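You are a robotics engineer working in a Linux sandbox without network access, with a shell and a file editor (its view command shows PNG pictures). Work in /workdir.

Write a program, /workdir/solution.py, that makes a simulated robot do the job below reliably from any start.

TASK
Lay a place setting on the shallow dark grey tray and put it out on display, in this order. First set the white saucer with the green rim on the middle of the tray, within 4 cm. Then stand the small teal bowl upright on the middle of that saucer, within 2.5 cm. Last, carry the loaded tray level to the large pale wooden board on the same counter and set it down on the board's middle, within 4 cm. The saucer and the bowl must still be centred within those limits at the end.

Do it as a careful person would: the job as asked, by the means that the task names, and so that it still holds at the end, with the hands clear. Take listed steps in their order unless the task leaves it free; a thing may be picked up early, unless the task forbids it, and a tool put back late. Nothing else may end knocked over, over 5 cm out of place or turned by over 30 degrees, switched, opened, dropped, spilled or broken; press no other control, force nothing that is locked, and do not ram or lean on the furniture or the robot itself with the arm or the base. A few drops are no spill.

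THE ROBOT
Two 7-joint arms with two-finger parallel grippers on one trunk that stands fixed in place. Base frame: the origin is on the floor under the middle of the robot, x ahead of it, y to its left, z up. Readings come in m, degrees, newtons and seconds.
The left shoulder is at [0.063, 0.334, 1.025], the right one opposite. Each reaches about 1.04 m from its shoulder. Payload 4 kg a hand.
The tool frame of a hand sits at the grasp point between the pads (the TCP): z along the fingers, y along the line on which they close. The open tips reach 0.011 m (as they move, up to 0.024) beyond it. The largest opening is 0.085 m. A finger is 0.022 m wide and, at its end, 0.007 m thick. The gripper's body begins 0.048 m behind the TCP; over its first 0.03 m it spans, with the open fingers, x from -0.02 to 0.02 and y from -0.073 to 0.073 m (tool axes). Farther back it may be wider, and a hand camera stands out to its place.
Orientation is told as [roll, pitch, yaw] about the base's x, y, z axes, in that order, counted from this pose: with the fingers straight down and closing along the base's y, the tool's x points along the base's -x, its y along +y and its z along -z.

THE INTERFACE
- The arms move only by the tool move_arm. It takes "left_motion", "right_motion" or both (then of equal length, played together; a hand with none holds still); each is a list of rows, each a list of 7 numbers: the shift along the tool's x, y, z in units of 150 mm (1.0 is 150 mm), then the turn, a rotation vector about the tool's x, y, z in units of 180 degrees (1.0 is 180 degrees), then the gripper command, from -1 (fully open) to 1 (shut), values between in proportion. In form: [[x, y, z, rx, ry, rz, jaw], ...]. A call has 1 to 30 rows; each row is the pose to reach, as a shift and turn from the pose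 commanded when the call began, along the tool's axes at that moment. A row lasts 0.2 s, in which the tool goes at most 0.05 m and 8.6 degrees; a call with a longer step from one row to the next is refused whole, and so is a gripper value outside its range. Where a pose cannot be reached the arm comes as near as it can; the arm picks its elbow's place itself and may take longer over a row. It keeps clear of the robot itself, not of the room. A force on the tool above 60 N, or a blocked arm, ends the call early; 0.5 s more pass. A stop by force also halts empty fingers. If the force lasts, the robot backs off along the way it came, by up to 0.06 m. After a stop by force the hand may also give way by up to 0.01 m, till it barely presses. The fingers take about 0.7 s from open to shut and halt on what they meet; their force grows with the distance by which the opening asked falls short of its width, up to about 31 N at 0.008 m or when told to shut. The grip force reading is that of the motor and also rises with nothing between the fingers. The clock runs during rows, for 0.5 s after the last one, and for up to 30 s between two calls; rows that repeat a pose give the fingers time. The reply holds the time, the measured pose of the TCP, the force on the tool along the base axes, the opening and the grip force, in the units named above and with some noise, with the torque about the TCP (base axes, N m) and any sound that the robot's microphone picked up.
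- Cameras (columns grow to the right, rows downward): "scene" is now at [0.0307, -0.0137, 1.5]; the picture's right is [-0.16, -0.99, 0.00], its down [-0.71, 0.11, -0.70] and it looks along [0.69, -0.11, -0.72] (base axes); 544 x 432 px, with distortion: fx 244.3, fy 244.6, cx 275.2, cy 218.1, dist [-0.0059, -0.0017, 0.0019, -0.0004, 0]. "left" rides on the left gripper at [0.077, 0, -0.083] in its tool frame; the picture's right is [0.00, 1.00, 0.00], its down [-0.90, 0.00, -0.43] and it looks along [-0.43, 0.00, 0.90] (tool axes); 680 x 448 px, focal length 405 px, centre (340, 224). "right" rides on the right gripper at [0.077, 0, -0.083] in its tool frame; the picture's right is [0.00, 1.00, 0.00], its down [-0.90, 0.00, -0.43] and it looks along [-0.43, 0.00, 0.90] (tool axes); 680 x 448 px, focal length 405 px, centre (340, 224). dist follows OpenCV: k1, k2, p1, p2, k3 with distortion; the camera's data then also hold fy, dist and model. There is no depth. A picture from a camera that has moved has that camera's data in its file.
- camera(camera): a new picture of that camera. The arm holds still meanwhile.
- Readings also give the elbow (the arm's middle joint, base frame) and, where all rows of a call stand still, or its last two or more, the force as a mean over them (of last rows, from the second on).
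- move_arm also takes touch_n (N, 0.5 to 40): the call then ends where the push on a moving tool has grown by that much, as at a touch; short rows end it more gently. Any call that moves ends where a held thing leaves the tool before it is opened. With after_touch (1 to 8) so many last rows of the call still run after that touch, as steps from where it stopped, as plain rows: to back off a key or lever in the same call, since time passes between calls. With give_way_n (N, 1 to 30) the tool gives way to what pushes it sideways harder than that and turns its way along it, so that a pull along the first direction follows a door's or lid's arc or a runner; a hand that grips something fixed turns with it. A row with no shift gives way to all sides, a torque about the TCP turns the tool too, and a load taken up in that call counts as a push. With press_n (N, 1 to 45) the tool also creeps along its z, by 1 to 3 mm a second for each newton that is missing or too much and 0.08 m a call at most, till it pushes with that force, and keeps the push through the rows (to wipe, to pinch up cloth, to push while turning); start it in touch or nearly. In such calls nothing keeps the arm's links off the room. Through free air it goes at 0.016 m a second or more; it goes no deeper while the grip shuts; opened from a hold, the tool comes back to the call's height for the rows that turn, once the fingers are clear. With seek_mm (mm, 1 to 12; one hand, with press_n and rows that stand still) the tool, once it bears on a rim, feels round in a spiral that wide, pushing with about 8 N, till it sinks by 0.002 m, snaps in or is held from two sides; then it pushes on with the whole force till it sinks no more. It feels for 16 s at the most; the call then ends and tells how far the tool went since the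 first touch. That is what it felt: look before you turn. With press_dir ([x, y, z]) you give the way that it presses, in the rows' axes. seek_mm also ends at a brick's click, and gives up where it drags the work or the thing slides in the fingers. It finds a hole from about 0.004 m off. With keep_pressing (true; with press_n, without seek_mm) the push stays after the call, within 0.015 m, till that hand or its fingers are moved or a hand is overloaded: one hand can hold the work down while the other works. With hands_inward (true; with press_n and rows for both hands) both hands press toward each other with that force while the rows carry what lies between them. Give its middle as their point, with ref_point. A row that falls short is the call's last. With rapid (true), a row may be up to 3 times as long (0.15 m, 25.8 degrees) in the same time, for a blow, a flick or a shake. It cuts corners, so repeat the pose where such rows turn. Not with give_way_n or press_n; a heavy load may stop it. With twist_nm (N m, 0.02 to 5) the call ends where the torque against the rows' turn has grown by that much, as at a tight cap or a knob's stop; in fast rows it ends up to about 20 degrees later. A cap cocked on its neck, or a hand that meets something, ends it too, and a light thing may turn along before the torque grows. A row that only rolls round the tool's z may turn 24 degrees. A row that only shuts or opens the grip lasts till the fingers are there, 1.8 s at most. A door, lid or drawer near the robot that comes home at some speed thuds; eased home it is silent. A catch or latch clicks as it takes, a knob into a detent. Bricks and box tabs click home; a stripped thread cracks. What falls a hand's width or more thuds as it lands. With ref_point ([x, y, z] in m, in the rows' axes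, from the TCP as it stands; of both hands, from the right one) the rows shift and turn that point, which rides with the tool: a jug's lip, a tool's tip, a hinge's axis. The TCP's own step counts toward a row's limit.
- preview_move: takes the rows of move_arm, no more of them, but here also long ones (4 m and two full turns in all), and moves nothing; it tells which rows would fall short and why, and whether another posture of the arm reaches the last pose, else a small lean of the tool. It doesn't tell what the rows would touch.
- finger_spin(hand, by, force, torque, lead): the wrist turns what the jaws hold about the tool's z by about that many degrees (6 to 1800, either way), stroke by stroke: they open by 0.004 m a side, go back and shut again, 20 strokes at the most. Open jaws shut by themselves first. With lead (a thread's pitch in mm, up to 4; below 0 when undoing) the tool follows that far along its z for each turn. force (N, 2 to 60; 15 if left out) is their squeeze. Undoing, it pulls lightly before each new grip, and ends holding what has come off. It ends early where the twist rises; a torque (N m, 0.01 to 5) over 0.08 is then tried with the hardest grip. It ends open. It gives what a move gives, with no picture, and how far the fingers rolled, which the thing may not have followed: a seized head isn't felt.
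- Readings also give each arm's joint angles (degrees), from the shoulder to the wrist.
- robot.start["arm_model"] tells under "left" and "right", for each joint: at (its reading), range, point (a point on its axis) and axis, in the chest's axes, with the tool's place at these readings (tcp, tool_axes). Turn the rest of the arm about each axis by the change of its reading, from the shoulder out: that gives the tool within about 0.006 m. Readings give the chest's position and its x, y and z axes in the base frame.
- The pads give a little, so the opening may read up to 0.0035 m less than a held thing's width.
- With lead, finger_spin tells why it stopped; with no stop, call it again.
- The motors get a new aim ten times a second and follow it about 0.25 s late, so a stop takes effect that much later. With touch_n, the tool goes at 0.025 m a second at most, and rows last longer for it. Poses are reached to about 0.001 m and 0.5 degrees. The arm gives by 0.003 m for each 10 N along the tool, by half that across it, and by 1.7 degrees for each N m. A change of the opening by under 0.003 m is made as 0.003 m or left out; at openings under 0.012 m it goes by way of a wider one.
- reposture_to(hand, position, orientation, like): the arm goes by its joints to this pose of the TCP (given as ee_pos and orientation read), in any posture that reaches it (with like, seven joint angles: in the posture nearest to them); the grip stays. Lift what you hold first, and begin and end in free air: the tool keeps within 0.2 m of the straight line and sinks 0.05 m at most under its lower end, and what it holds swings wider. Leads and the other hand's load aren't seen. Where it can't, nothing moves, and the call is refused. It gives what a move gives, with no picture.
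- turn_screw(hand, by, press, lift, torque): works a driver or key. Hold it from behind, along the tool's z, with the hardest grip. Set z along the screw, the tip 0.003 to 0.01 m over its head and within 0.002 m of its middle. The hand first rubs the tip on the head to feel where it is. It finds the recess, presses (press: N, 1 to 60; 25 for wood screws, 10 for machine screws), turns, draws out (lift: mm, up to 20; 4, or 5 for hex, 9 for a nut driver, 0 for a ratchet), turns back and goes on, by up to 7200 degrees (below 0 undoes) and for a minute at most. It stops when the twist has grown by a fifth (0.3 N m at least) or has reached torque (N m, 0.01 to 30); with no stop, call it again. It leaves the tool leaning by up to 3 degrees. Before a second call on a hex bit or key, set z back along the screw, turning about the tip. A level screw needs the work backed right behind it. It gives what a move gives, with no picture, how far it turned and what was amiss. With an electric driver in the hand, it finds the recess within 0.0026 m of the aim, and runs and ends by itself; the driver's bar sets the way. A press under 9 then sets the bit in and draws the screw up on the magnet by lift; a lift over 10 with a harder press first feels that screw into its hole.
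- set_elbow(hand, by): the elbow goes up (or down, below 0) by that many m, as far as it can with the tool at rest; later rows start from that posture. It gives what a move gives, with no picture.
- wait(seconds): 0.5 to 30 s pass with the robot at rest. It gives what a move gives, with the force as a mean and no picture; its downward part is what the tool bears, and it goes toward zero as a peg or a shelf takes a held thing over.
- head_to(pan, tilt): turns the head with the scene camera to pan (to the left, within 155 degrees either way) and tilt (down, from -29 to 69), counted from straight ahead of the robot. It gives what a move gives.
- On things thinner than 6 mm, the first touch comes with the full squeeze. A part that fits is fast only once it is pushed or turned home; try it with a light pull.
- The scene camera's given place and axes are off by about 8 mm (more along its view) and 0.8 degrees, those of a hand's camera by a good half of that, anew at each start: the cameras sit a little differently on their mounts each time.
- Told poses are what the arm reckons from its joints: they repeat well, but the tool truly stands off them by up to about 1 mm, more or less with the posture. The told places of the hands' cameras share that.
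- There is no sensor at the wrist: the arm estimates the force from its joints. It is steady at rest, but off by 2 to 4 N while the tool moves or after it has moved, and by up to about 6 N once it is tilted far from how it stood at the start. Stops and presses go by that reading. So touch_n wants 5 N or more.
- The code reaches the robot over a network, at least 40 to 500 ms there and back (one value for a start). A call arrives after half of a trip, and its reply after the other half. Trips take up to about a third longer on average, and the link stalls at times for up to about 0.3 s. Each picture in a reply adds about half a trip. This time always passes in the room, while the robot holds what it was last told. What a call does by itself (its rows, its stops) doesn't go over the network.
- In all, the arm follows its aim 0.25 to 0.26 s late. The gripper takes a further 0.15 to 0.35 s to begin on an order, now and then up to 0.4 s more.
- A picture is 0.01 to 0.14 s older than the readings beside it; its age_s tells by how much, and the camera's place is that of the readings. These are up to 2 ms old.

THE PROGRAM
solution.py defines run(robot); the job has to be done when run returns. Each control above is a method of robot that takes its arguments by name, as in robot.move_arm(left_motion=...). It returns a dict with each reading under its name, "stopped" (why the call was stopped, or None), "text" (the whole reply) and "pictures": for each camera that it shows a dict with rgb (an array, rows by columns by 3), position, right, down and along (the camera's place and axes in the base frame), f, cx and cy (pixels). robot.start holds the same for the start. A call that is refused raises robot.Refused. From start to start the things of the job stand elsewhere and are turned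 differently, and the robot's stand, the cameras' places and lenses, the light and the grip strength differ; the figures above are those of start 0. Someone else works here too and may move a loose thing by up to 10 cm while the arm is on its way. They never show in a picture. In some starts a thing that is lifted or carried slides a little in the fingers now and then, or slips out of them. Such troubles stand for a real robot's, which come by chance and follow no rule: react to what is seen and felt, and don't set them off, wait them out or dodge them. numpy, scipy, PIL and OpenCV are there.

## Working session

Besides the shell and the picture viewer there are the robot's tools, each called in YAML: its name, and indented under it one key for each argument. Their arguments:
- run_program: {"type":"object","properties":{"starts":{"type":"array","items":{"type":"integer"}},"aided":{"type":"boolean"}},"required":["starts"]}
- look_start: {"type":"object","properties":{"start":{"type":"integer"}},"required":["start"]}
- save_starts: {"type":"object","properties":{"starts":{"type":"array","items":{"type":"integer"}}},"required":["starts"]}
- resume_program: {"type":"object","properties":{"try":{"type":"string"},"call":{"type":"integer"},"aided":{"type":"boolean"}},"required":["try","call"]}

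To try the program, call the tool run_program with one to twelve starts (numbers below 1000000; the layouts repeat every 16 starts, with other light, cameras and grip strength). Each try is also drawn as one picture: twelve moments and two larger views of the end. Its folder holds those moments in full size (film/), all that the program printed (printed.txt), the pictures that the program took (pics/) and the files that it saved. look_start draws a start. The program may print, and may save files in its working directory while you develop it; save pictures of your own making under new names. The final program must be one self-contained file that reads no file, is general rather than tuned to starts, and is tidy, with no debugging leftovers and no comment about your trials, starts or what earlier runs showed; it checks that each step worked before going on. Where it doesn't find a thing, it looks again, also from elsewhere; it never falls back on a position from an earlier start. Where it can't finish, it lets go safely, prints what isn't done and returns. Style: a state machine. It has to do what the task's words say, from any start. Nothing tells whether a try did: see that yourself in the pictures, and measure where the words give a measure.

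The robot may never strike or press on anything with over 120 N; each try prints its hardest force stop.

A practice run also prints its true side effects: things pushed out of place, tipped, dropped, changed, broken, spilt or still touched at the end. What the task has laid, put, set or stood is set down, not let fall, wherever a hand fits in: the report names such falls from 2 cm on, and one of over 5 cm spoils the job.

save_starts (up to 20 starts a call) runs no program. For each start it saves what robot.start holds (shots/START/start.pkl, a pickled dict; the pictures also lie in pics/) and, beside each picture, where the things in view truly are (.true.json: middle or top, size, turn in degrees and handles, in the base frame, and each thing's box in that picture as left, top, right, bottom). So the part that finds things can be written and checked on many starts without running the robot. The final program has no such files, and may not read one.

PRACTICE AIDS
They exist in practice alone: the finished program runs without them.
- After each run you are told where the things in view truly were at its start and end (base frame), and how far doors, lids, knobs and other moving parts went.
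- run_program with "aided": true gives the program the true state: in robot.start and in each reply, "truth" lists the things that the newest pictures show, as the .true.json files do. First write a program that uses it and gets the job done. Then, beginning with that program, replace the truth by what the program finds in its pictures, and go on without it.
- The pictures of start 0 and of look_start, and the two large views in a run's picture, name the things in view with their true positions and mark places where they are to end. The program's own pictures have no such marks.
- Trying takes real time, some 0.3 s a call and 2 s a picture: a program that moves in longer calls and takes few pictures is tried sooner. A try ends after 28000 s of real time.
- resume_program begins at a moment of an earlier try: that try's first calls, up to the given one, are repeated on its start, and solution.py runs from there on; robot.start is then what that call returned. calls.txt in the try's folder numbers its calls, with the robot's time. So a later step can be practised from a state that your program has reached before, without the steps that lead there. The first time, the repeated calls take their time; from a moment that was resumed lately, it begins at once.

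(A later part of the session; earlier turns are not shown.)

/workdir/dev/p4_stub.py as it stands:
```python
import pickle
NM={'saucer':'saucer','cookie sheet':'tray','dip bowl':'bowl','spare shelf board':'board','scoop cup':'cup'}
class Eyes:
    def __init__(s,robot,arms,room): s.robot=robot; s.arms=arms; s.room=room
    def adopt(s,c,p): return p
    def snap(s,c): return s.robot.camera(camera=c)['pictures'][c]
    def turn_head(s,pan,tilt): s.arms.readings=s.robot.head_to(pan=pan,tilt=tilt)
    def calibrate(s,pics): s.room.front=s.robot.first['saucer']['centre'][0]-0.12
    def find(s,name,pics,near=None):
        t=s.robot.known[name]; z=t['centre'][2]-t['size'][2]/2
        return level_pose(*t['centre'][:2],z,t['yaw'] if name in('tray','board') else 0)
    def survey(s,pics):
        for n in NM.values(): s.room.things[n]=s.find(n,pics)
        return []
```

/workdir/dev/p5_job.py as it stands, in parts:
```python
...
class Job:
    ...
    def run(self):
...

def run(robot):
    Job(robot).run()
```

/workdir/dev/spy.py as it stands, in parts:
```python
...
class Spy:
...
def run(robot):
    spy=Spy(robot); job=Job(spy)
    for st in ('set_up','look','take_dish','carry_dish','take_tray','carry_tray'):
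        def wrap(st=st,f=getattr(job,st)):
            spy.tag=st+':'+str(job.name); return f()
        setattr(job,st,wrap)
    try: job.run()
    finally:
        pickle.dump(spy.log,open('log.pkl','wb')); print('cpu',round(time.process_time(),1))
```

run_program:
  starts: [1,2,3,4,5,6,7,8]
  aided: true

```text
start 1: the program ran to its end; ended at 147 s after 89 calls; force stops 0; side effects: none; picture: runs/012_start1/film.png
truly, at the start (base frame, m): saucer middle [0.52, 0.3, 0.999], turned -90.0 degrees; cookie sheet middle [0.61, 0.037, 0.924], turned 176.0 degrees; dip bowl middle [0.768, 0.456, 0.94], turned 41.0 degrees; spare shelf board middle [0.57, -0.36, 0.929], turned 96.0 degrees; scoop cup middle [0.52, 0.3, 0.952], turned -90.0 degrees
truly, at the end (base frame, m): saucer middle [0.57, -0.361, 0.958], turned -89.0 degrees; cookie sheet middle [0.57, -0.36, 0.954], turned 176.0 degrees; dip bowl middle [0.573, -0.359, 0.982], turned 43.0 degrees; spare shelf board middle [0.57, -0.36, 0.929], turned 96.0 degrees; scoop cup middle [0.52, 0.3, 0.952], turned -90.0 degrees
truly, parts that move: cutlery stack top drawer slides from 0 (shut) to 410 (open) mm: 0 at the start, 0 to 0 on the way, 0 at the end; slow cooker off button slides from 0 (shut) to 2 (open) mm: -0 at the start, -0 to -0 on the way, -0 at the end; end cabinet drawer slides from 0 (shut) to 410 (open) mm: 0 at the start, 0 to 0 on the way, 0 at the end; erase button slides from 0 (shut) to 2 (open) mm: -0 at the start, -0 to -0 on the way, -0 at the end; play button slides from 0 (shut) to 2 (open) mm: -0 at the start, -0 to -0 on the way, -0 at the end
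1 mm off
  bowl on the saucer: 4 mm off
  tray on the board: no
 100.1 s  take_tray
     # 66 l [0.612, 0.1994, 1.0848] Fz-0.3 g0.0281 q[15, 11, -4, 101, 19, 31, -27] | r [0.5351, -0.1201, 1.0841] Fz-1.1 g0.0281 q[19, 15, -17, 88, 23, 60, -48]   
     # 69 l [0.6121, 0.1994, 0.9845] Fz-0.7 g0.0281 q[23, 18, 7, 112, 30, 12, -41] | r [0.5344, -0.1212, 0.9921] Fz-0.9 g0.0281 q[21, 19, -14, 100, 29, 44, -56]   
     # 72 l [0.6443, 0.197, 0.9468] Fz0.2 g0.0281 q[24, 25, 10, 110, 31, 7, -42] | r [0.5561, -0.1225, 0.9466] Fz0.6 g0.0281 q[22, 24, -12, 102, 32, 38, -58]   
     # 73 l [0.6444, 0.1981, 0.9467] Fz-0.5 g0.0027 q[24, 25, 10, 110, 31, 7, -42] | r [0.556, -0.123, 0.9468] Fz-0.1 g0.0027 q[22, 24, -12, 102, 32, 38, -58]   
     # 74 l [0.6446, 0.1983, 0.9923] Fz-4.6 g0.0027 q[18, 21, 2, 106, 28, 16, -37] | r [0.5567, -0.1231, 0.9913] Fz-5.8 g0.0027 q[20, 21, -14, 97, 28, 45, -53]    saucer[0.611, 0.036, 0.973]y-89t0 tray[0.611, 0.037, 0.969]y176t0 bowl[0.613, 0.038, 0.997]y42t0
 119.8 s  carry_tray
     # 76 l [0.6034, -0.1994, 0.992] Fz-5.0 g0.0027 q[60, 48, 10, 56, 29, 53, -64] | r [0.5163, -0.5203, 0.9937] Fz-5.1 g0.0027 q[-41, 15, -15, 106, -10, 37, 30]    saucer[0.57, -0.361, 0.974]y-89t0 tray[0.57, -0.36, 0.97]y176t0 bowl[0.573, -0.359, 0.997]y43t0
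 125.4 s  lower_tray
     # 80 l [0.6032, -0.199, 0.9769] Fz-1.8 g0.0027 q[60, 49, 10, 57, 30, 51, -66] | r [0.5163, -0.5204, 0.977] Fz-2.9 g0.0027 q[-43, 16, -17, 108, -8, 34, 29]    saucer[0.57, -0.361, 0.958]y-89t0 tray[0.57, -0.36, 0.954]y176t0 bowl[0.573, -0.359, 0.982]y43t0
     # 81 l [0.6033, -0.1989, 0.9769] Fz-0.5 g0.0219 q[60, 49, 10, 58, 30, 51, -66] | r [0.5167, -0.5192, 0.9759] Fz-0.7 g0.0219 q[-43, 16, -17, 108, -8, 34, 29]   
     # 82 l [0.571, -0.1974, 1.0129] Fz-0.9 g0.0219 q[63, 45, 10, 60, 30, 54, -66] | r [0.4947, -0.518, 1.0213] Fz-1.2 g0.0219 q[-45, 10, -18, 106, -10, 42, 31]   
     # 83 l [0.5708, -0.1971, 1.0852] Fz-0.3 g0.0219 q[62, 43, 9, 49, 28, 65, -60] | r [0.4955, -0.5178, 1.0859] Fz-1.0 g0.0219 q[-45, 7, -17, 97, -10, 54, 29]   
 133.9 s  look
     # 86 l [0.3393, 0.5598, 1.2193] Fz-0.7 g0.0219 q[50, -41, 38, 98, 42, 82, -25] | r [0.3406, -0.5592, 1.2221] Fz-0.7 g0.0219 q[-56, -15, 0, 97, -21, 70, 38]   
     # 87 l [0.3403, 0.5603, 1.2194] Fz-0.5 g0.0219 q[1, -22, 33, 98, 4, 66, 14]   
     # 88 r [0.3401, -0.5602, 1.22] Fz-0.9 g0.0219 q[1, -22, 33, 98, 4, 66, 14]   
  saucer on the tray: 1 mm off
  bowl on the saucer: 4 mm off
  tray on the board: 0 mm off
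done
cpu 3.6

start 2: the program ran to its end; ended at 153 s after 88 calls; force stops 0; side effects: none; picture: runs/012_start2/film.png
truly, at the start (base frame, m): saucer middle [0.47, 0.3, 0.999], turned -90.0 degrees; cookie sheet middle [0.613, 0.023, 0.924], turned -87.0 degrees; dip bowl middle [0.582, 0.243, 0.94], turned 82.0 degrees; spare shelf board middle [0.555, -0.346, 0.929], turned 105.0 degrees; scoop cup middle [0.47, 0.3, 0.952], turned -90.0 degrees
truly, at the end (base frame, m): saucer middle [0.555, -0.345, 0.958], turned -104.0 degrees; cookie sheet middle [0.555, -0.344, 0.954], turned -87.0 degrees; dip bowl middle [0.557, -0.346, 0.982], turned 83.0 degrees; spare shelf board middle [0.555, -0.346, 0.929], turned 105.0 degrees; slow cooker off button middle [0.505, 0.784, 0.998], slid to -0.0 (shut 0.0, open 0.002); scoop cup middle [0.47, 0.3, 0.952], turned -90.0 degrees; slow cooker lid middle [0.665, 0.815, 1.152], turned -90.0 degrees
truly, parts that move: cutlery stack top drawer slides from 0 (shut) to 410 (open) mm: 0 at the start, 0 to 0 on the way, 0 at the end; slow cooker off button slides from 0 (shut) to 2 (open) mm: -0 at the start, -0 to -0 on the way, -0 at the end; end cabinet drawer slides from 0 (shut) to 410 (open) mm: 0 at the start, 0 to 0 on the way, 0 at the end
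 Fz0.2 g0.0281 q[20, 14, -19, 97, 40, 42, -58]   
     # 68 l [0.5636, 0.1337, 0.9831] Fz-1.6 g0.0281 q[34, 18, -1, 113, 58, 28, -85] | r [0.5747, -0.0913, 0.9852] Fz3.4 g0.0281 q[28, 21, -10, 108, 58, 28, -80]   
     # 71 l [0.596, 0.136, 0.9454] Fz-1.9 g0.0281 q[34, 24, 4, 111, 65, 22, -92] | r [0.6064, -0.0897, 0.9467] Fz2.5 g0.0281 q[29, 27, -5, 106, 64, 23, -85]   
     # 72 l [0.5957, 0.1374, 0.9457] Fz-1.0 g0.0027 q[34, 24, 4, 111, 65, 22, -92] | r [0.6065, -0.0904, 0.947] Fz1.2 g0.0027 q[29, 27, -5, 106, 64, 23, -85]   
     # 73 l [0.5959, 0.137, 0.9904] Fz-7.1 g0.0032 q[29, 20, -3, 107, 54, 28, -78] | r [0.6072, -0.0911, 0.9908] Fz-5.5 g0.0032 q[24, 24, -12, 102, 54, 30, -72]    saucer[0.614, 0.022, 0.969]y-104t1 tray[0.614, 0.022, 0.965]y-87t1 bowl[0.617, 0.021, 0.992]y83t1
 120.7 s  carry_tray
     # 75 l [0.5366, -0.2333, 0.9903] Fz-6.0 g0.0032 q[62, 52, -6, 50, 45, 68, -81] | r [0.5488, -0.4608, 0.9935] Fz-4.6 g0.0027 q[-74, 23, -63, 118, 26, 14, 1]    saucer[0.555, -0.348, 0.966]y-104t1 tray[0.554, -0.347, 0.962]y-87t1 bowl[0.557, -0.349, 0.989]y83t1
 126.2 s  lower_tray
     # 79 l [0.5373, -0.2332, 0.9836] Fz-2.3 g0.0027 q[62, 52, -6, 51, 46, 67, -82] | r [0.5488, -0.461, 0.9848] Fz-1.7 g0.0027 q[-72, 23, -60, 119, 26, 12, 0] stopped in row 6 (right hand): the force on the tool changed by as much as was asked; the    saucer[0.555, -0.348, 0.958]y-104t0 tray[0.555, -0.347, 0.954]y-87t0 bowl[0.557, -0.349, 0.982]y83t0
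     # 80 l [0.5373, -0.2332, 0.9835] Fz-1.7 g0.0219 q[62, 52, -6, 51, 46, 67, -82] | r [0.5489, -0.4591, 0.9845] Fz3.1 g0.0219 q[-72, 24, -61, 119, 26, 12, 0]    saucer[0.555, -0.345, 0.958]y-104t0 tray[0.555, -0.344, 0.954]y-87t0 bowl[0.557, -0.346, 0.982]y83t0
     # 81 l [0.5049, -0.2349, 1.0218] Fz-3.5 g0.0219 q[64, 48, -6, 50, 45, 72, -82] | r [0.517, -0.4604, 1.0228] Fz0.4 g0.0219 q[-91, 22, -79, 119, 21, 20, 6]   
     # 82 l [0.5044, -0.2343, 1.0836] Fz-3.7 g0.0219 q[65, 48, -6, 40, 43, 80, -74] | r [0.5174, -0.4609, 1.0836] Fz0.1 g0.0219 q[-101, 21, -92, 111, 17, 32, 8]   
 134.6 s  look
     # 85 l [0.3382, 0.56, 1.2198] Fz-1.8 g0.0219 q[44, -38, 39, 98, 38, 79, -21] | r [0.3413, -0.5604, 1.2203] Fz-0.9 g0.0219 q[-149, 29, -133, 96, 22, 70, -2]   
     # 86 l [0.3401, 0.5603, 1.2201] Fz-0.9 g0.0219 q[1, -22, 33, 98, 4, 66, 14]   
     # 87 r [0.3399, -0.5598, 1.2199] Fz1.6 g0.0219 q[0, -22, 33, 98, 3, 66, 14]   
  saucer on the tray: 1 mm off
  bowl on the saucer: 2 mm off
  tray on the board: 2 mm off
done
cpu 3.5

start 3: the program ran to its end; ended at 180 s after 89 calls; force stops 0; side effects: none; picture: runs/012_start3/film.png
truly, at the start (base frame, m): saucer middle [0.47, 0.3, 0.999], turned -90.0 degrees; cookie sheet middle [0.604, 0.036, 0.924], turned -70.0 degrees; dip bowl middle [0.736, 0.426, 0.94], turned 32.0 degrees; spare shelf board middle [0.575, -0.343, 0.929], turned -93.0 degrees; scoop cup middle [0.47, 0.3, 0.952], turned -90.0 degrees
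truly, at the end (base frame, m): saucer middle [0.574, -0.345, 0.958], turned -121.0 degrees; cookie sheet middle [0.575, -0.344, 0.954], turned -85.0 degrees; dip bowl middle [0.577, -0.344, 0.982], turned 18.0 degrees; spare shelf board middle [0.575, -0.343, 0.929], turned -93.0 degrees; scoop cup middle [0.47, 0.3, 0.952], turned -90.0 degrees
truly, parts that move: cutlery stack top drawer slides from 0 (shut) to 410 (open) mm: 0 at the start, 0 to 0 on the way, 0 at the end; slow cooker off button slides from 0 (shut) to 2 (open) mm: -0 at the start, -0 to -0 on the way, -0 at the end; end cabinet drawer slides from 0 (shut) to 410 (open) mm: 0 at the start, 0 to 0 on the way, 0 at the end; erase button slides from 0 (shut) to 2 (open) mm: -0 at the start, -0 to -0 on the way, -0 at the end; play button slides from 0 (shut) to 2 (open) mm: -0 at the start, -0 to -0 on the way, -0 at the end
Fz1.2 g0.0284 q[-78, -29, -106, 108, 31, 34, -80] | r [0.6036, -0.086, 1.0841] Fz-0.4 g0.0279 q[24, 14, -2, 96, 10, 30, -13]   
     # 69 l [0.5135, 0.124, 0.9723] Fz2.3 g0.0284 q[-86, -40, -116, 118, 44, 19, -104] | r [0.6035, -0.0863, 0.9849] Fz0.2 g0.0279 q[28, 21, 3, 108, 14, 12, -19]   
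     # 72 l [0.5524, 0.1381, 0.944] Fz0.4 g0.0284 q[-94, -46, -116, 117, 43, 10, -104] | r [0.6334, -0.0756, 0.9467] Fz1.8 g0.0279 q[28, 28, 4, 105, 14, 8, -19]   
     # 73 l [0.5521, 0.1384, 0.9443] Fz3.7 g0.0029 q[-94, -46, -116, 117, 43, 10, -104] | r [0.6333, -0.0753, 0.947] Fz1.6 g0.0029 q[28, 28, 4, 105, 14, 8, -19]   
     # 74 l [0.5521, 0.138, 0.9897] Fz-4.8 g0.0029 q[-94, -38, -118, 114, 46, 19, -101] | r [0.6341, -0.0752, 0.9925] Fz-5.6 g0.0029 q[26, 24, 0, 101, 13, 16, -17]    saucer[0.604, 0.034, 0.974]y-105t0 tray[0.604, 0.035, 0.969]y-70t0 bowl[0.607, 0.036, 0.997]y34t0
 142.1 s  carry_tray
     # 76 l [0.5508, -0.2307, 0.9888] Fz-2.6 g0.0033 q[-101, -56, -147, 57, 30, 53, -84] | r [0.5737, -0.4576, 0.9913] Fz-2.9 g0.0029 q[-61, 21, -47, 114, -4, 14, 30]    saucer[0.574, -0.344, 0.973]y-121t0 tray[0.574, -0.343, 0.968]y-85t0 bowl[0.577, -0.344, 0.996]y18t0
 147.9 s  lower_tray
     # 80 l [0.5512, -0.231, 0.9741] Fz0.5 g0.0033 q[-100, -57, -146, 58, 30, 51, -85] | r [0.5741, -0.4583, 0.977] Fz-1.7 g0.0029 q[-60, 23, -46, 116, -4, 11, 30] stopped in row 8 (right hand): the force on the tool changed by as much as was asked; the    saucer[0.574, -0.345, 0.958]y-121t0 tray[0.575, -0.344, 0.954]y-85t0 bowl[0.577, -0.344, 0.982]y18t0
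     # 81 l [0.5512, -0.231, 0.9741] Fz1.1 g0.022 q[-101, -57, -146, 58, 30, 51, -85] | r [0.5741, -0.4583, 0.977] Fz0.3 g0.022 q[-60, 23, -46, 116, -4, 11, 30]   
     # 82 l [0.5103, -0.235, 1.0028] Fz0.6 g0.022 q[-96, -54, -144, 59, 29, 55, -85] | r [0.5423, -0.461, 1.0154] Fz0.8 g0.022 q[-74, 18, -58, 116, -8, 18, 35]   
     # 83 l [0.5108, -0.2338, 1.0847] Fz1.6 g0.022 q[-98, -50, -146, 51, 28, 64, -77] | r [0.5426, -0.46, 1.0844] Fz1.2 g0.022 q[-83, 11, -64, 107, -14, 32, 37]   
 157.9 s  look
     # 86 l [0.3399, 0.5604, 1.2193] Fz0.3 g0.022 q[-107, 50, -145, 96, 59, 98, -40] | r [0.3401, -0.5591, 1.2196] Fz0.0 g0.022 q[-110, -19, -32, 97, -40, 80, 58]   
     # 87 l [0.3399, 0.5595, 1.2199] Fz1.1 g0.022 q[1, -22, 33, 98, 4, 66, 13]   
     # 88 r [0.3402, -0.5595, 1.2198] Fz-0.4 g0.022 q[0, -22, 32, 98, 4, 66, 13]   
  saucer on the tray: 1 mm off
  bowl on the saucer: 3 mm off
  tray on the board: 1 mm off
done
cpu 3.6

start 4: the program ran to its end; ended at 169 s after 88 calls; force stops 0; side effects: none; picture: runs/012_start4/film.png
truly, at the start (base frame, m): saucer middle [0.42, 0.3, 0.999], turned -90.0 degrees; cookie sheet middle [0.559, -0.033, 0.924], turned 83.0 degrees; dip bowl middle [0.682, 0.451, 0.94], turned -177.0 degrees; spare shelf board middle [0.573, -0.407, 0.929], turned 86.0 degrees; scoop cup middle [0.42, 0.3, 0.952], turned -90.0 degrees; end cabinet drawer middle [0.516, -0.256, 0.757], slid to 0.0 (shut 0.0, open 0.41)
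truly, at the end (base frame, m): saucer middle [0.572, -0.408, 0.958], turned -135.0 degrees; cookie sheet middle [0.573, -0.407, 0.954], turned 53.0 degrees; dip bowl middle [0.574, -0.409, 0.982], turned 153.0 degrees; spare shelf board middle [0.573, -0.407, 0.929], turned 86.0 degrees; scoop cup middle [0.42, 0.3, 0.952], turned -90.0 degrees; slow cooker lid middle [0.615, 0.815, 1.152], turned -90.0 degrees; stoneware crock middle [0.615, 0.815, 1.033], turned -87.0 degrees; slow cooker middle [0.61, 0.815, 1.003], turned -87.0 degrees
truly, parts that move: end cabinet drawer slides from 0 (shut) to 410 (open) mm: 0 at the start, 0 to 0 on the way, 0 at the end; cutlery stack top drawer slides from 0 (shut) to 410 (open) mm: 0 at the start, 0 to 0 on the way, 0 at the end; slow cooker off button slides from 0 (shut) to 2 (open) mm: -0 at the start, -0 to -0 on the way, -0 at the end
0.5598, 1.2201] Fz-0.3 g0.0223 q[1, -21, 33, 98, 4, 66, 14]   
  saucer on the tray: 1 mm off
  bowl on the saucer: 2 mm off
  tray on the board: no
 120.0 s  take_tray
     # 66 l [0.4968, 0.0894, 1.0832] Fz-1.6 g0.0283 q[6, 8, -40, 107, 45, 42, -65] | r [0.5675, -0.1467, 1.0833] Fz1.0 g0.0281 q[20, 26, -5, 67, 8, 79, -32]   
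     # 69 l [0.497, 0.0901, 0.9839] Fz-0.7 g0.0283 q[16, 16, -32, 119, 70, 34, -95] | r [0.5672, -0.1475, 0.9944] Fz1.6 g0.0281 q[20, 28, -5, 80, 8, 64, -34]   
     # 72 l [0.5288, 0.0863, 0.9453] Fz-0.4 g0.0283 q[18, 23, -28, 118, 82, 32, -104] | r [0.5748, -0.1492, 0.9451] Fz2.0 g0.0281 q[20, 31, -4, 84, 9, 57, -34]   
     # 73 l [0.5286, 0.0856, 0.9455] Fz-0.6 g0.0029 q[18, 23, -28, 119, 84, 32, -106] | r [0.5749, -0.1488, 0.9454] Fz1.4 g0.0029 q[20, 31, -4, 84, 9, 57, -34]   
     # 74 l [0.5293, 0.086, 0.9895] Fz-6.9 g0.0029 q[14, 18, -32, 114, 68, 33, -89] | r [0.5756, -0.1482, 0.9898] Fz-5.5 g0.0029 q[19, 29, -4, 79, 8, 64, -33]    saucer[0.559, -0.033, 0.972]y-105t0 tray[0.559, -0.032, 0.968]y83t0 bowl[0.561, -0.033, 0.996]y-177t0
 143.2 s  carry_tray
     # 76 l [0.6059, -0.2888, 0.9899] Fz-5.1 g0.0031 q[37, 57, -45, 50, 62, 52, -44] | r [0.529, -0.5153, 0.9935] Fz-4.1 g0.0029 q[-14, 22, 8, 90, 0, 59, -16]    saucer[0.572, -0.407, 0.974]y-134t1 tray[0.573, -0.407, 0.97]y53t1 bowl[0.574, -0.408, 0.998]y153t1
 149.2 s  lower_tray
     # 80 l [0.6057, -0.2894, 0.9756] Fz-1.7 g0.0029 q[37, 57, -43, 52, 63, 49, -45] | r [0.529, -0.5159, 0.9757] Fz-3.1 g0.0029 q[-14, 23, 8, 91, 0, 56, -16]    saucer[0.572, -0.408, 0.958]y-135t0 tray[0.573, -0.407, 0.954]y53t0 bowl[0.574, -0.409, 0.982]y153t0
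     # 81 l [0.6057, -0.2897, 0.9756] Fz-1.2 g0.0221 q[37, 57, -43, 52, 63, 49, -45] | r [0.529, -0.5162, 0.9752] Fz1.0 g0.0221 q[-14, 24, 8, 91, 0, 56, -16]   
     # 82 l [0.5818, -0.2677, 1.0115] Fz-0.8 g0.0221 q[35, 51, -44, 58, 62, 51, -47] | r [0.5225, -0.5109, 1.0254] Fz-0.9 g0.0221 q[-14, 20, 8, 87, 1, 64, -16]   
     # 83 l [0.5815, -0.2685, 1.0831] Fz-1.5 g0.0221 q[37, 49, -46, 48, 57, 60, -39] | r [0.5224, -0.5102, 1.0866] Fz-0.9 g0.0221 q[-13, 18, 8, 78, 1, 75, -16]   
 160.0 s  look
     # 86 l [0.3391, 0.5601, 1.2195] Fz0.6 g0.0221 q[-17, -18, 25, 98, -6, 66, 23] | r [0.3401, -0.5582, 1.2236] Fz0.0 g0.0221 q[-21, -18, 21, 97, -7, 67, 24]   
     # 87 r [0.3397, -0.5595, 1.2198] Fz0.8 g0.0221 q[0, -22, 33, 98, 4, 66, 14]   
  saucer on the tray: 1 mm off
  bowl on the saucer: 2 mm off
  tray on the board: 0 mm off
done
cpu 3.4

start 5: the program ran to its end; ended at 201 s after 110 calls; force stops 0; side effects: none; picture: runs/012_start5/film.png
truly, at the start (base frame, m): saucer middle [0.42, 0.35, 0.999], turned -90.0 degrees; cookie sheet middle [0.682, 0.038, 0.924], turned 11.0 degrees; dip bowl middle [0.639, 0.375, 0.94], turned 100.0 degrees; spare shelf board middle [0.455, -0.416, 0.929], turned -172.0 degrees; scoop cup middle [0.42, 0.35, 0.952], turned -90.0 degrees; end cabinet drawer middle [0.516, -0.206, 0.757], slid to 0.0 (shut 0.0, open 0.41)
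truly, at the end (base frame, m): saucer middle [0.451, -0.415, 0.958], turned -132.0 degrees; cookie sheet middle [0.453, -0.415, 0.954], turned -3.0 degrees; dip bowl middle [0.452, -0.416, 0.982], turned 88.0 degrees; spare shelf board middle [0.455, -0.416, 0.929], turned -172.0 degrees; scoop cup middle [0.42, 0.35, 0.952], turned -90.0 degrees; slow cooker lid middle [0.615, 0.865, 1.152], turned -90.0 degrees
truly, parts that move: end cabinet drawer slides from 0 (shut) to 410 (open) mm: 0 at the start, 0 to 0 on the way, 0 at the end; cutlery stack top drawer slides from 0 (shut) to 410 (open) mm: 0 at the start, 0 to 0 on the way, 0 at the end; slow cooker off button slides from 0 (shut) to 2 (open) mm: -0 at the start, -0 to -0 on the way, -0 at the end; cutlery stack middle drawer slides from 0 (shut) to 410 (open) mm: 0 at the start, 0 to 0 on the way, 0 at the end
0.7079, -0.1219, 1.084] Fz-1.3 g0.0279 q[18, 26, -4, 80, 13, 36, -18]   
     # 90 l [0.5769, 0.1855, 0.9841] Fz-1.7 g0.0279 q[18, 19, -15, 111, 62, 34, -90] | r [0.7081, -0.1216, 0.9839] Fz0.0 g0.0279 q[21, 31, 1, 90, 16, 20, -23]   
     # 93 l [0.6079, 0.1914, 0.9449] Fz-1.5 g0.0279 q[18, 25, -11, 110, 70, 30, -96] | r [0.7392, -0.1158, 0.9454] Fz0.3 g0.0279 q[20, 37, 1, 87, 16, 17, -23]   
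     # 94 l [0.6087, 0.1913, 0.9455] Fz-1.9 g0.0031 q[18, 25, -11, 110, 70, 30, -96] | r [0.7393, -0.1159, 0.9455] Fz0.0 g0.0027 q[20, 37, 1, 87, 16, 17, -23]   
     # 95 l [0.6092, 0.1915, 0.9914] Fz-4.7 g0.0031 q[15, 21, -15, 106, 60, 35, -84] | r [0.7396, -0.116, 0.9913] Fz-6.2 g0.0027 q[19, 34, -1, 83, 15, 24, -20]    saucer[0.683, 0.04, 0.974]y-118t0 tray[0.685, 0.04, 0.97]y11t0 bowl[0.685, 0.038, 0.998]y102t0
 166.2 s  carry_tray
     # 97 l [0.415, -0.2498, 0.9862] Fz-3.6 g0.0037 q[63, 46, -24, 65, 59, 71, -94] | r [0.4655, -0.58, 0.9922] Fz-6.8 g0.0031 q[-100, 24, -67, 119, -4, 17, 42]    saucer[0.45, -0.416, 0.97]y-132t1 tray[0.452, -0.416, 0.966]y-3t1 bowl[0.451, -0.417, 0.994]y87t1
 173.3 s  lower_tray
     # 101 l [0.4153, -0.2493, 0.9782] Fz-3.1 g0.0031 q[63, 47, -25, 66, 61, 71, -96] | r [0.4658, -0.5796, 0.9794] Fz-5.8 g0.0031 q[-97, 25, -64, 120, -3, 16, 42] stopped in row 7 (left hand): the force on the tool changed by as much as was asked; the c   saucer[0.45, -0.415, 0.96]y-132t1 tray[0.453, -0.415, 0.956]y-3t1 bowl[0.451, -0.417, 0.983]y87t1
     # 102 l [0.4145, -0.2479, 0.9784] Fz-1.5 g0.0221 q[63, 47, -25, 66, 61, 71, -96] | r [0.4672, -0.5806, 0.9793] Fz-0.1 g0.0221 q[-98, 25, -64, 120, -4, 15, 42]    saucer[0.451, -0.415, 0.958]y-132t0 tray[0.453, -0.415, 0.954]y-3t0
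     # 103 l [0.3823, -0.2462, 1.0171] Fz-1.2 g0.0221 q[65, 43, -25, 65, 59, 76, -94] | r [0.4354, -0.5781, 1.0172] Fz-1.0 g0.0221 q[-114, 22, -78, 120, -7, 23, 45]   
     # 104 l [0.3831, -0.2461, 1.0846] Fz-2.6 g0.0221 q[66, 41, -26, 56, 56, 83, -86] | r [0.4341, -0.5783, 1.0835] Fz0.2 g0.0221 q[-127, 18, -90, 111, -10, 36, 45]   
 181.6 s  look
     # 107 l [0.3465, 0.5602, 1.2275] Fz-1.3 g0.0221 q[40, -35, 41, 97, 33, 76, -16] | r [0.3386, -0.5611, 1.2192] Fz-0.7 g0.0221 q[-155, 27, -135, 96, 18, 67, 1]   
     # 108 l [0.34, 0.5603, 1.22] Fz-0.3 g0.0221 q[1, -22, 33, 98, 4, 66, 14]   
     # 109 r [0.3399, -0.5595, 1.2198] Fz-0.6 g0.0221 q[1, -22, 33, 98, 4, 66, 14]   
  saucer on the tray: 2 mm off
  bowl on the saucer: 1 mm off
  tray on the board: 2 mm off
done
cpu 5.2

start 6: the program ran to its end; ended at 145 s after 98 calls; force stops 0; side effects: none; picture: runs/012_start6/film.png
truly, at the start (base frame, m): saucer middle [0.47, 0.35, 0.999], turned -90.0 degrees; cookie sheet middle [0.49, 0.087, 0.924], turned 90.0 degrees; dip bowl middle [0.735, 0.449, 0.94], turned -7.0 degrees; spare shelf board middle [0.597, -0.292, 0.929], turned -102.0 degrees; scoop cup middle [0.47, 0.35, 0.952], turned -90.0 degrees; end cabinet drawer middle [0.566, -0.206, 0.757], slid to 0.0 (shut 0.0, open 0.41)
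truly, at the end (base frame, m): saucer middle [0.599, -0.292, 0.958], turned -107.0 degrees; cookie sheet middle [0.599, -0.291, 0.954], turned 75.0 degrees; dip bowl middle [0.6, -0.292, 0.982], turned -20.0 degrees; spare shelf board middle [0.597, -0.292, 0.929], turned -102.0 degrees; scoop cup middle [0.47, 0.35, 0.952], turned -90.0 degrees
truly, parts that move: end cabinet drawer slides from 0 (shut) to 410 (open) mm: 0 at the start, 0 to 0 on the way, 0 at the end; cutlery stack top drawer slides from 0 (shut) to 410 (open) mm: 0 at the start, 0 to 0 on the way, 0 at the end; slow cooker off button slides from 0 (shut) to 2 (open) mm: -0 at the start, -0 to -0 on the way, -0 at the end
aucer on the tray: 1 mm off
  bowl on the saucer: 1 mm off
  tray on the board: no
 105.9 s  take_tray
     # 76 l [0.4267, 0.2007, 1.0839] Fz2.0 g0.0276 q[6, -4, -20, 109, 12, 54, -32] | r [0.5106, -0.0242, 1.0846] Fz1.1 g0.028 q[28, 28, -18, 65, 16, 82, -44]   
     # 79 l [0.4267, 0.2004, 0.9915] Fz0.2 g0.0276 q[7, 2, -22, 122, 21, 36, -44] | r [0.5106, -0.0253, 0.9957] Fz0.7 g0.028 q[27, 30, -17, 78, 17, 67, -47]   
     # 82 l [0.4479, 0.2007, 0.9466] Fz2.2 g0.0276 q[9, 9, -20, 124, 32, 28, -54] | r [0.5191, -0.026, 0.9463] Fz1.1 g0.028 q[27, 33, -16, 82, 18, 60, -48]   
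     # 83 l [0.448, 0.2002, 0.9467] Fz2.7 g0.0032 q[9, 9, -20, 124, 32, 28, -53] | r [0.5193, -0.026, 0.9465] Fz1.4 g0.0032 q[27, 33, -16, 82, 18, 60, -48]   
     # 84 l [0.4478, 0.2007, 0.9927] Fz-5.5 g0.0028 q[6, 4, -22, 119, 22, 37, -42] | r [0.5199, -0.0255, 0.9926] Fz-4.4 g0.0028 q[27, 31, -16, 77, 17, 67, -47]    saucer[0.491, 0.087, 0.974]y-92t0 tray[0.49, 0.088, 0.97]y90t0 bowl[0.492, 0.088, 0.998]y-5t0
 123.9 s  carry_tray
     # 86 l [0.5857, -0.1712, 0.9914] Fz-4.5 g0.0028 q[40, 48, -24, 52, 37, 66, -50] | r [0.5974, -0.4079, 0.9959] Fz-3.7 g0.0028 q[-14, 28, -11, 81, 8, 62, -13]    saucer[0.598, -0.292, 0.975]y-107t1 tray[0.598, -0.291, 0.971]y75t1 bowl[0.6, -0.291, 0.999]y-20t1
 129.3 s  lower_tray
     # 90 l [0.5859, -0.1716, 0.9764] Fz-0.3 g0.0028 q[40, 49, -24, 53, 37, 64, -50] | r [0.5977, -0.4082, 0.9774] Fz-3.6 g0.0028 q[-14, 29, -11, 83, 8, 60, -13] stopped in row 8 (left hand): the force on the tool changed by as much as was asked; the c   saucer[0.599, -0.292, 0.958]y-107t0 tray[0.598, -0.291, 0.954]y75t0 bowl[0.6, -0.292, 0.982]y-20t0
     # 91 l [0.586, -0.1716, 0.9764] Fz0.9 g0.022 q[40, 49, -24, 53, 37, 64, -50] | r [0.5978, -0.4082, 0.9778] Fz0.2 g0.022 q[-14, 29, -11, 83, 8, 60, -13]   
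     # 92 l [0.5654, -0.1661, 1.0213] Fz0.7 g0.022 q[41, 45, -24, 53, 36, 68, -49] | r [0.5892, -0.4055, 1.0271] Fz0.7 g0.022 q[-14, 26, -11, 78, 7, 67, -12]   
     # 93 l [0.5654, -0.1653, 1.0838] Fz0.4 g0.022 q[42, 44, -24, 42, 34, 78, -44] | r [0.589, -0.4056, 1.0848] Fz-0.1 g0.022 q[-14, 24, -11, 70, 7, 77, -11]   
 137.8 s  look
     # 96 l [0.3395, 0.5606, 1.2193] Fz1.0 g0.022 q[4, -22, 35, 98, 6, 66, 12] | r [0.3404, -0.56, 1.2203] Fz0.3 g0.022 q[-36, -16, 13, 97, -14, 68, 32]   
     # 97 r [0.3399, -0.5601, 1.2203] Fz1.4 g0.022 q[1, -22, 33, 98, 4, 66, 14]   
  saucer on the tray: 1 mm off
  bowl on the saucer: 1 mm off
  tray on the board: 2 mm off
done
cpu 4.4

start 7: the program ran to its end; ended at 150 s after 88 calls; force stops 0; side effects: none; picture: runs/012_start7/film.png
truly, at the start (base frame, m): saucer middle [0.42, 0.3, 0.999], turned -90.0 degrees; cookie sheet middle [0.517, 0.038, 0.924], turned -76.0 degrees; dip bowl middle [0.592, 0.302, 0.94], turned -17.0 degrees; spare shelf board middle [0.561, -0.334, 0.929], turned -84.0 degrees; scoop cup middle [0.42, 0.3, 0.952], turned -90.0 degrees
truly, at the end (base frame, m): saucer middle [0.562, -0.336, 0.958], turned -106.0 degrees; cookie sheet middle [0.562, -0.335, 0.954], turned -90.0 degrees; dip bowl middle [0.564, -0.337, 0.982], turned -34.0 degrees; spare shelf board middle [0.561, -0.334, 0.929], turned -83.0 degrees; slow cooker lid middle [0.615, 0.815, 1.152], turned -90.0 degrees; scoop cup middle [0.42, 0.3, 0.952], turned -90.0 degrees; stoneware crock middle [0.615, 0.815, 1.033], turned -87.0 degrees; slow cooker middle [0.61, 0.815, 1.003], turned -87.0 degrees
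truly, parts that move: cutlery stack top drawer slides from 0 (shut) to 410 (open) mm: 0 at the start, 0 to 0 on the way, 0 at the end; slow cooker off button slides from 0 (shut) to 2 (open) mm: -0 at the start, -0 to -0 on the way, -0 at the end; end cabinet drawer slides from 0 (shut) to 410 (open) mm: 0 at the start, 0 to 0 on the way, 0 at the end; erase button slides from 0 (shut) to 2 (open) mm: -0 at the start, -0 to -0 on the way, -0 at the end; play button slides from 0 (shut) to 2 (open) mm: -0 at the start, -0 to -0 on the way, -0 at the end
the saucer: 2 mm off
  tray on the board: no
  99.0 s  take_tray
     # 66 l [0.4488, 0.1379, 1.0862] Fz-0.2 g0.0284 q[-6, 9, -64, 109, 52, 63, -94] | r [0.5016, -0.0815, 1.0854] Fz-1.3 g0.028 q[9, 6, -32, 108, 35, 35, -49]   
     # 69 l [0.4494, 0.1364, 0.9865] Fz-0.5 g0.0284 q[5, 20, -57, 121, 70, 60, -118] | r [0.5014, -0.081, 0.9852] Fz0.1 g0.028 q[21, 14, -22, 120, 66, 23, -83]   
     # 72 l [0.4807, 0.1443, 0.9478] Fz0.0 g0.0284 q[6, 26, -52, 122, 79, 58, -124] | r [0.5328, -0.0736, 0.9468] Fz-0.7 g0.028 q[24, 21, -16, 118, 81, 20, -97]   
     # 73 l [0.4806, 0.1452, 0.9483] Fz0.2 g0.0028 q[6, 26, -52, 122, 79, 58, -124] | r [0.5332, -0.0755, 0.9469] Fz-0.9 g0.0028 q[24, 21, -16, 119, 81, 20, -97]   
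     # 74 l [0.4804, 0.1454, 0.9923] Fz-4.7 g0.0028 q[2, 21, -55, 118, 70, 58, -112] | r [0.5333, -0.0752, 0.9902] Fz-5.4 g0.0028 q[18, 17, -23, 114, 62, 25, -76]    saucer[0.518, 0.036, 0.972]y-91t0 tray[0.517, 0.038, 0.968]y-76t0 bowl[0.52, 0.036, 0.995]y-19t0
 121.0 s  carry_tray
     # 76 l [0.5545, -0.2209, 0.9946] Fz-3.8 g0.0028 q[44, 56, -48, 54, 78, 78, -87] | r [0.5482, -0.4478, 0.9944] Fz-4.9 g0.0028 q[-68, 19, -58, 120, 28, 12, -9]    saucer[0.562, -0.336, 0.975]y-106t0 tray[0.562, -0.335, 0.971]y-91t0 bowl[0.564, -0.337, 0.998]y-34t0
 126.5 s  lower_tray
     # 80 l [0.5539, -0.2209, 0.9781] Fz-2.6 g0.0028 q[44, 57, -48, 55, 80, 78, -89] | r [0.5482, -0.4482, 0.9769] Fz-1.5 g0.0028 q[-63, 20, -52, 122, 30, 8, -10] stopped in row 8 (right hand): the force on the tool changed by as much as was asked; the    saucer[0.562, -0.336, 0.958]y-106t0 tray[0.562, -0.335, 0.954]y-91t0 bowl[0.564, -0.337, 0.982]y-34t0
     # 81 l [0.5539, -0.2209, 0.9781] Fz-1.1 g0.022 q[44, 57, -48, 55, 80, 78, -89] | r [0.5482, -0.4481, 0.9769] Fz0.4 g0.022 q[-63, 20, -52, 122, 30, 8, -10]   
     # 82 l [0.5207, -0.2199, 1.0168] Fz-0.1 g0.022 q[46, 53, -49, 56, 78, 81, -89] | r [0.5163, -0.447, 1.015] Fz-0.5 g0.022 q[-86, 17, -75, 122, 23, 16, -3]   
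     # 83 l [0.5211, -0.2199, 1.0841] Fz-0.6 g0.022 q[48, 51, -50, 46, 76, 87, -81] | r [0.5151, -0.4467, 1.0845] Fz-1.0 g0.022 q[-103, 17, -95, 113, 18, 30, 1]   
 135.1 s  look
     # 86 l [0.3398, 0.5607, 1.2205] Fz0.0 g0.022 q[-7, -20, 30, 98, -1, 66, 18] | r [0.34, -0.5585, 1.221] Fz0.1 g0.022 q[-147, 30, -135, 96, 26, 70, -6]   
     # 87 r [0.3399, -0.5595, 1.2195] Fz0.1 g0.022 q[0, -21, 33, 98, 3, 66, 14]   
  saucer on the tray: 1 mm off
  bowl on the saucer: 2 mm off
  tray on the board: 1 mm off
done
cpu 3.7

start 8: the program ran to its end; ended at 136 s after 88 calls; force stops 0; side effects: none; picture: runs/012_start8/film.png
truly, at the start (base frame, m): saucer middle [0.47, 0.3, 0.999], turned -90.0 degrees; cookie sheet middle [0.489, 0.039, 0.924], turned 98.0 degrees; dip bowl middle [0.706, 0.327, 0.94], turned -117.0 degrees; spare shelf board middle [0.58, -0.35, 0.929], turned -90.0 degrees; scoop cup middle [0.47, 0.3, 0.952], turned -90.0 degrees
truly, at the end (base frame, m): saucer middle [0.582, -0.352, 0.958], turned -105.0 degrees; cookie sheet middle [0.581, -0.35, 0.954], turned 83.0 degrees; dip bowl middle [0.582, -0.352, 0.982], turned -131.0 degrees; spare shelf board middle [0.58, -0.35, 0.929], turned -90.0 degrees; scoop cup middle [0.47, 0.3, 0.952], turned -90.0 degrees; slow cooker lid middle [0.665, 0.815, 1.152], turned -90.0 degrees
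truly, parts that move: cutlery stack top drawer slides from 0 (shut) to 410 (open) mm: 0 at the start, 0 to 0 on the way, 0 at the end; slow cooker off button slides from 0 (shut) to 2 (open) mm: -0 at the start, -0 to -0 on the way, -0 at the end; end cabinet drawer slides from 0 (shut) to 410 (open) mm: 0 at the start, 0 to 0 on the way, 0 at the end; erase button slides from 0 (shut) to 2 (open) mm: -0 at the start, -0 to -0 on the way, -0 at the end; play button slides from 0 (shut) to 2 (open) mm: -0 at the start, -0 to -0 on the way, -0 at the end
f
  bowl on the saucer: 0 mm off
  tray on the board: no
  95.0 s  take_tray
     # 66 l [0.4303, 0.1453, 1.0843] Fz1.5 g0.028 q[-28, -2, -74, 114, 40, 49, -77] | r [0.4766, -0.0771, 1.0839] Fz0.7 g0.028 q[18, 11, -26, 94, 22, 57, -44]   
     # 69 l [0.4302, 0.1455, 0.9842] Fz2.4 g0.028 q[-4, 17, -66, 126, 72, 55, -115] | r [0.4763, -0.0775, 0.992] Fz0.4 g0.028 q[21, 16, -23, 106, 30, 42, -54]   
     # 72 l [0.4622, 0.1499, 0.946] Fz1.6 g0.028 q[-1, 26, -60, 127, 83, 56, -123] | r [0.4973, -0.0741, 0.9467] Fz-1.7 g0.028 q[23, 21, -19, 108, 36, 36, -58]   
     # 73 l [0.4622, 0.1498, 0.9459] Fz1.8 g0.0029 q[-1, 26, -60, 127, 83, 56, -123] | r [0.4973, -0.0742, 0.9469] Fz-1.7 g0.0029 q[23, 21, -19, 108, 36, 36, -59]   
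     # 74 l [0.4623, 0.1497, 0.9918] Fz-4.3 g0.0029 q[-8, 19, -65, 123, 72, 54, -110] | r [0.4978, -0.0743, 0.992] Fz-5.4 g0.0032 q[20, 18, -22, 103, 30, 42, -52]    saucer[0.491, 0.038, 0.974]y-91t0 tray[0.489, 0.039, 0.97]y98t0 bowl[0.49, 0.038, 0.997]y-116t0
 113.9 s  carry_tray
     # 76 l [0.5823, -0.236, 0.9917] Fz-5.8 g0.0032 q[42, 59, -52, 50, 81, 75, -78] | r [0.5582, -0.4615, 0.9933] Fz-1.3 g0.0032 q[-30, 17, -16, 104, 2, 36, 7]    saucer[0.581, -0.351, 0.972]y-105t1 tray[0.58, -0.35, 0.968]y83t1 bowl[0.581, -0.352, 0.995]y-131t1
 119.6 s  lower_tray
     # 80 l [0.5828, -0.2361, 0.9763] Fz-4.7 g0.0029 q[41, 60, -52, 52, 83, 74, -81] | r [0.5584, -0.4617, 0.9809] Fz-2.9 g0.0029 q[-32, 18, -18, 105, 4, 34, 5] stopped in row 8 (right hand): the force on the tool changed by as much as was asked; the    saucer[0.582, -0.351, 0.958]y-105t0 tray[0.581, -0.35, 0.954]y83t0 bowl[0.581, -0.351, 0.982]y-131t0
     # 81 l [0.5829, -0.236, 0.9764] Fz0.7 g0.0221 q[41, 60, -52, 52, 83, 74, -81] | r [0.5584, -0.4618, 0.981] Fz-1.0 g0.0221 q[-32, 18, -18, 105, 4, 34, 5]   
     # 82 l [0.55, -0.2324, 1.0146] Fz0.0 g0.0221 q[42, 55, -53, 54, 81, 78, -82] | r [0.5374, -0.4593, 1.0268] Fz-1.5 g0.0221 q[-34, 12, -20, 103, 1, 41, 8]   
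     # 83 l [0.5503, -0.232, 1.0841] Fz1.2 g0.0221 q[45, 53, -55, 44, 79, 84, -73] | r [0.5375, -0.4587, 1.0845] Fz-0.2 g0.0221 q[-34, 9, -19, 95, 0, 51, 9]   
 127.2 s  look
     # 86 l [0.3383, 0.5609, 1.2187] Fz1.7 g0.0221 q[-13, -19, 27, 98, -4, 66, 22] | r [0.3403, -0.5599, 1.2202] Fz0.7 g0.0221 q[-51, -15, 3, 97, -20, 69, 37]   
     # 87 r [0.3396, -0.5598, 1.2206] Fz0.2 g0.0221 q[0, -22, 33, 98, 4, 66, 14]   
  saucer on the tray: 2 mm off
  bowl on the saucer: 0 mm off
  tray on the board: 1 mm off
done
cpu 3.7
```

```bash
cd /workdir; for s in 1 2 3 4 5 6 7 8; do echo "== $s"; grep -E "setback|moved|stopped|preview" runs/012_start$s/printed.txt | cut -c1-200 | grep -v "changed by as much"; done
python3 - <<'E'
import re
p='/workdir/dev/spy.py'; t=open(p).read()
t=t.replace("def run(robot):\n    spy=Spy(robot)","import builtins\n_trace=[]\ndef print(*a):\n    line=' '.join(str(x) for x in a); _trace.append(line)\n    if any(k in line for k in ('setback','moved','NOT DONE','cpu')) or line=='done': builtins.print(line[:160])\ndef run(robot):\n    spy=Spy(robot)")
t=t.replace("print('cpu',round(time.process_time(),1))","print('cpu',round(time.process_time(),1)); open('trace.txt','w').write('\\n'.join(_trace)+'\\n')")
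open(p,'w').write(t+"\n")
E
cd dev; cat p1_base.py p2_arms.py p3_plan.py p4_stub.py p5_job.py spy.py > ../solution.py; tail -22 ../solution.py
```

```text
== 1
== 2
     # 79 l [0.5373, -0.2332, 0.9836] Fz-2.3 g0.0027 q[62, 52, -6, 51, 46, 67, -82] | r [0.5488, -0.461, 0.9848] Fz-1.7 g0.0027 q[-72, 23, -60, 119, 26, 12, 0] stopped in row 6 (right hand): the force
== 3
     # 80 l [0.5512, -0.231, 0.9741] Fz0.5 g0.0033 q[-100, -57, -146, 58, 30, 51, -85] | r [0.5741, -0.4583, 0.977] Fz-1.7 g0.0029 q[-60, 23, -46, 116, -4, 11, 30] stopped in row 8 (right hand): the f
== 4
== 5
     # 75 l [0.6035, 0.1901, 0.9883] Fz-7.9 g0.0044 q[15, 21, -17, 107, 61, 36, -85] | r [0.7361, -0.1177, 0.9908] Fz0.7 g0.0 q[20, 34, 1, 84, 13, 23, -19] stopped in row 10 (right hand): the held thi
  setback: stopped in row 10 (right hand): the held thing left the tool; the commanded pose is now the measured one
     # 101 l [0.4153, -0.2493, 0.9782] Fz-3.1 g0.0031 q[63, 47, -25, 66, 61, 71, -96] | r [0.4658, -0.5796, 0.9794] Fz-5.8 g0.0031 q[-97, 25, -64, 120, -3, 16, 42] stopped in row 7 (left hand): the fo
== 6
  the bowl has been moved
     # 90 l [0.5859, -0.1716, 0.9764] Fz-0.3 g0.0028 q[40, 49, -24, 53, 37, 64, -50] | r [0.5977, -0.4082, 0.9774] Fz-3.6 g0.0028 q[-14, 29, -11, 83, 8, 60, -13] stopped in row 8 (left hand): the forc
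== 7
     # 80 l [0.5539, -0.2209, 0.9781] Fz-2.6 g0.0028 q[44, 57, -48, 55, 80, 78, -89] | r [0.5482, -0.4482, 0.9769] Fz-1.5 g0.0028 q[-63, 20, -52, 122, 30, 8, -10] stopped in row 8 (right hand): the fo
== 8
     # 80 l [0.5828, -0.2361, 0.9763] Fz-4.7 g0.0029 q[41, 60, -52, 52, 83, 74, -81] | r [0.5584, -0.4617, 0.9809] Fz-2.9 g0.0029 q[-32, 18, -18, 105, 4, 34, 5] stopped in row 8 (right hand): the forc
                hs=[h for h in HANDS if h+'_motion' in kw or kw.get('hand')==h]
                print('     #',s.n,' | '.join(f"{h[0]} {rep[h+'_ee_pos']} Fz{rep[h+'_ft_force'][2]} g{rep[h+'_finger_gap']} q{[round(x) for x in rep[h+'_joint angles']]}" for h in hs),(rep['stopped'] or '')[:90],rep.get('sound') or '',s.changes())
            else:
                c=s.changes()
                if c: print('     #',s.n,name,c)
            return rep
        return g
import builtins
_trace=[]
def print(*a):
    line=' '.join(str(x) for x in a); _trace.append(line)
    if any(k in line for k in ('setback','moved','NOT DONE','cpu')) or line=='done': builtins.print(line[:160])
def run(robot):
    spy=Spy(robot); job=Job(spy)
    for st in ('set_up','look','take_dish','carry_dish','take_tray','carry_tray'):
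        def wrap(st=st,f=getattr(job,st)):
            spy.tag=st+':'+str(job.name); return f()
        setattr(job,st,wrap)
    try: job.run()
    finally:
        pickle.dump(spy.log,open('log.pkl','wb')); print('cpu',round(time.process_time(),1)); open('trace.txt','w').write('\n'.join(_trace)+'\n')
```

```bash
cd /workdir; sed -n '/take_tray/,/carry_tray/p' runs/012_start5/printed.txt | cut -c1-330 | head -40
```

```text
 111.2 s  take_tray
     # 67 l [0.5722, 0.1831, 1.0826] Fz-1.5 g0.0279 q[11, 12, -23, 101, 46, 46, -69] | r [0.7042, -0.1241, 1.0832] Fz-0.3 g0.0279 q[20, 25, -1, 81, 12, 35, -17]   
     # 70 l [0.572, 0.1834, 0.9819] Fz-0.7 g0.0279 q[17, 19, -16, 112, 64, 35, -92] | r [0.704, -0.1242, 0.9832] Fz0.5 g0.0279 q[23, 30, 3, 92, 14, 19, -22]   
     # 73 l [0.6033, 0.19, 0.9441] Fz-1.9 g0.0279 q[18, 25, -12, 111, 72, 31, -99] | r [0.7357, -0.118, 0.9451] Fz-0.1 g0.0279 q[22, 37, 4, 88, 14, 16, -22]   
     # 74 l [0.6034, 0.1897, 0.9444] Fz-1.3 g0.0027 q[18, 25, -12, 111, 72, 30, -99] | r [0.7358, -0.1182, 0.9452] Fz0.1 g0.0027 q[22, 37, 4, 88, 14, 16, -22]   
     # 75 l [0.6035, 0.1901, 0.9883] Fz-7.9 g0.0044 q[15, 21, -17, 107, 61, 36, -85] | r [0.7361, -0.1177, 0.9908] Fz0.7 g0.0 q[20, 34, 1, 84, 13, 23, -19] stopped in row 10 (right hand): the held thing left the tool; the commanded pose is now th   saucer[0.681, 0.04, 0.95]y-118t8 tray[0.683, 0.041, 0.946]y11t8 bowl[0.683, 0.036
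  setback: stopped in row 10 (right hand): the held thing left the tool; the commanded pose is now the measured one
 131.7 s  let_go
     # 76 l [0.6034, 0.19, 0.945] Fz-2.7 g0.0031 q[19, 25, -12, 111, 72, 30, -99] stopped in row 13 (left hand): the force on the tool changed by as much as was asked; the    saucer[0.682, 0.039, 0.928]y-118t0 tray[0.684, 0.04, 0.924]y11t0 bowl[0.684, 0.038, 0.952]y102t0
     # 77 l [0.6035, 0.1899, 0.9449] Fz-1.2 g0.0221 q[18, 25, -12, 111, 71, 32, -97] | r [0.7361, -0.1177, 0.9907] Fz0.6 g0.0221 q[20, 34, 0, 84, 13, 23, -19]   
     # 78 l [0.5722, 0.183, 0.9829] Fz-2.3 g0.0221 q[19, 19, -15, 112, 63, 36, -91] | r [0.705, -0.1235, 1.0288] Fz-0.7 g0.0221 q[20, 28, 0, 87, 13, 26, -19]   
     # 79 l [0.5723, 0.1816, 1.084] Fz-1.7 g0.0221 q[14, 12, -21, 100, 45, 47, -68] | r [0.7048, -0.1235, 1.0841] Fz-1.6 g0.0221 q[19, 25, -2, 81, 12, 35, -16]   
 140.8 s  look
     # 82 l [0.3468, 0.5592, 1.2269] Fz-1.9 g0.0221 q[0, -20, 32, 96, 3, 67, 14] | r [0.3397, -0.5593, 1.2213] Fz-0.2 g0.0221 q[-2, -21, 32, 98, 2, 66, 15]   
  saucer on the tray: 2 mm off
  bowl on the saucer: 1 mm off
  tray on the board: no
 145.5 s  take_tray
     # 87 l [0.5777, 0.1833, 1.0835] Fz-1.0 g0.0279 q[12, 12, -22, 100, 45, 46, -68] | r [0.7079, -0.1219, 1.084] Fz-1.3 g0.0279 q[18, 26, -4, 80, 13, 36, -18]   
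     # 90 l [0.5769, 0.1855, 0.9841] Fz-1.7 g0.0279 q[18, 19, -15, 111, 62, 34, -90] | r [0.7081, -0.1216, 0.9839] Fz0.0 g0.0279 q[21, 31, 1, 90, 16, 20, -23]   
     # 93 l [0.6079, 0.1914, 0.9449] Fz-1.5 g0.0279 q[18, 25, -11, 110, 70, 30, -96] | r [0.7392, -0.1158, 0.9454] Fz0.3 g0.0279 q[20, 37, 1, 87, 16, 17, -23]   
     # 94 l [0.6087, 0.1913, 0.9455] Fz-1.9 g0.0031 q[18, 25, -11, 110, 70, 30, -96] | r [0.7393, -0.1159, 0.9455] Fz0.0 g0.0027 q[20, 37, 1, 87, 16, 17, -23]   
     # 95 l [0.6092, 0.1915, 0.9914] Fz-4.7 g0.0031 q[15, 21, -15, 106, 60, 35, -84] | r [0.7396, -0.116, 0.9913] Fz-6.2 g0.0027 q[19, 34, -1, 83, 15, 24, -20]    saucer[0.683, 0.04, 0.974]y-118t0 tray[0.685, 0.04, 0.97]y11t0 bowl[0.685, 0.038, 0.998]y102t0
 166.2 s  carry_tray
```

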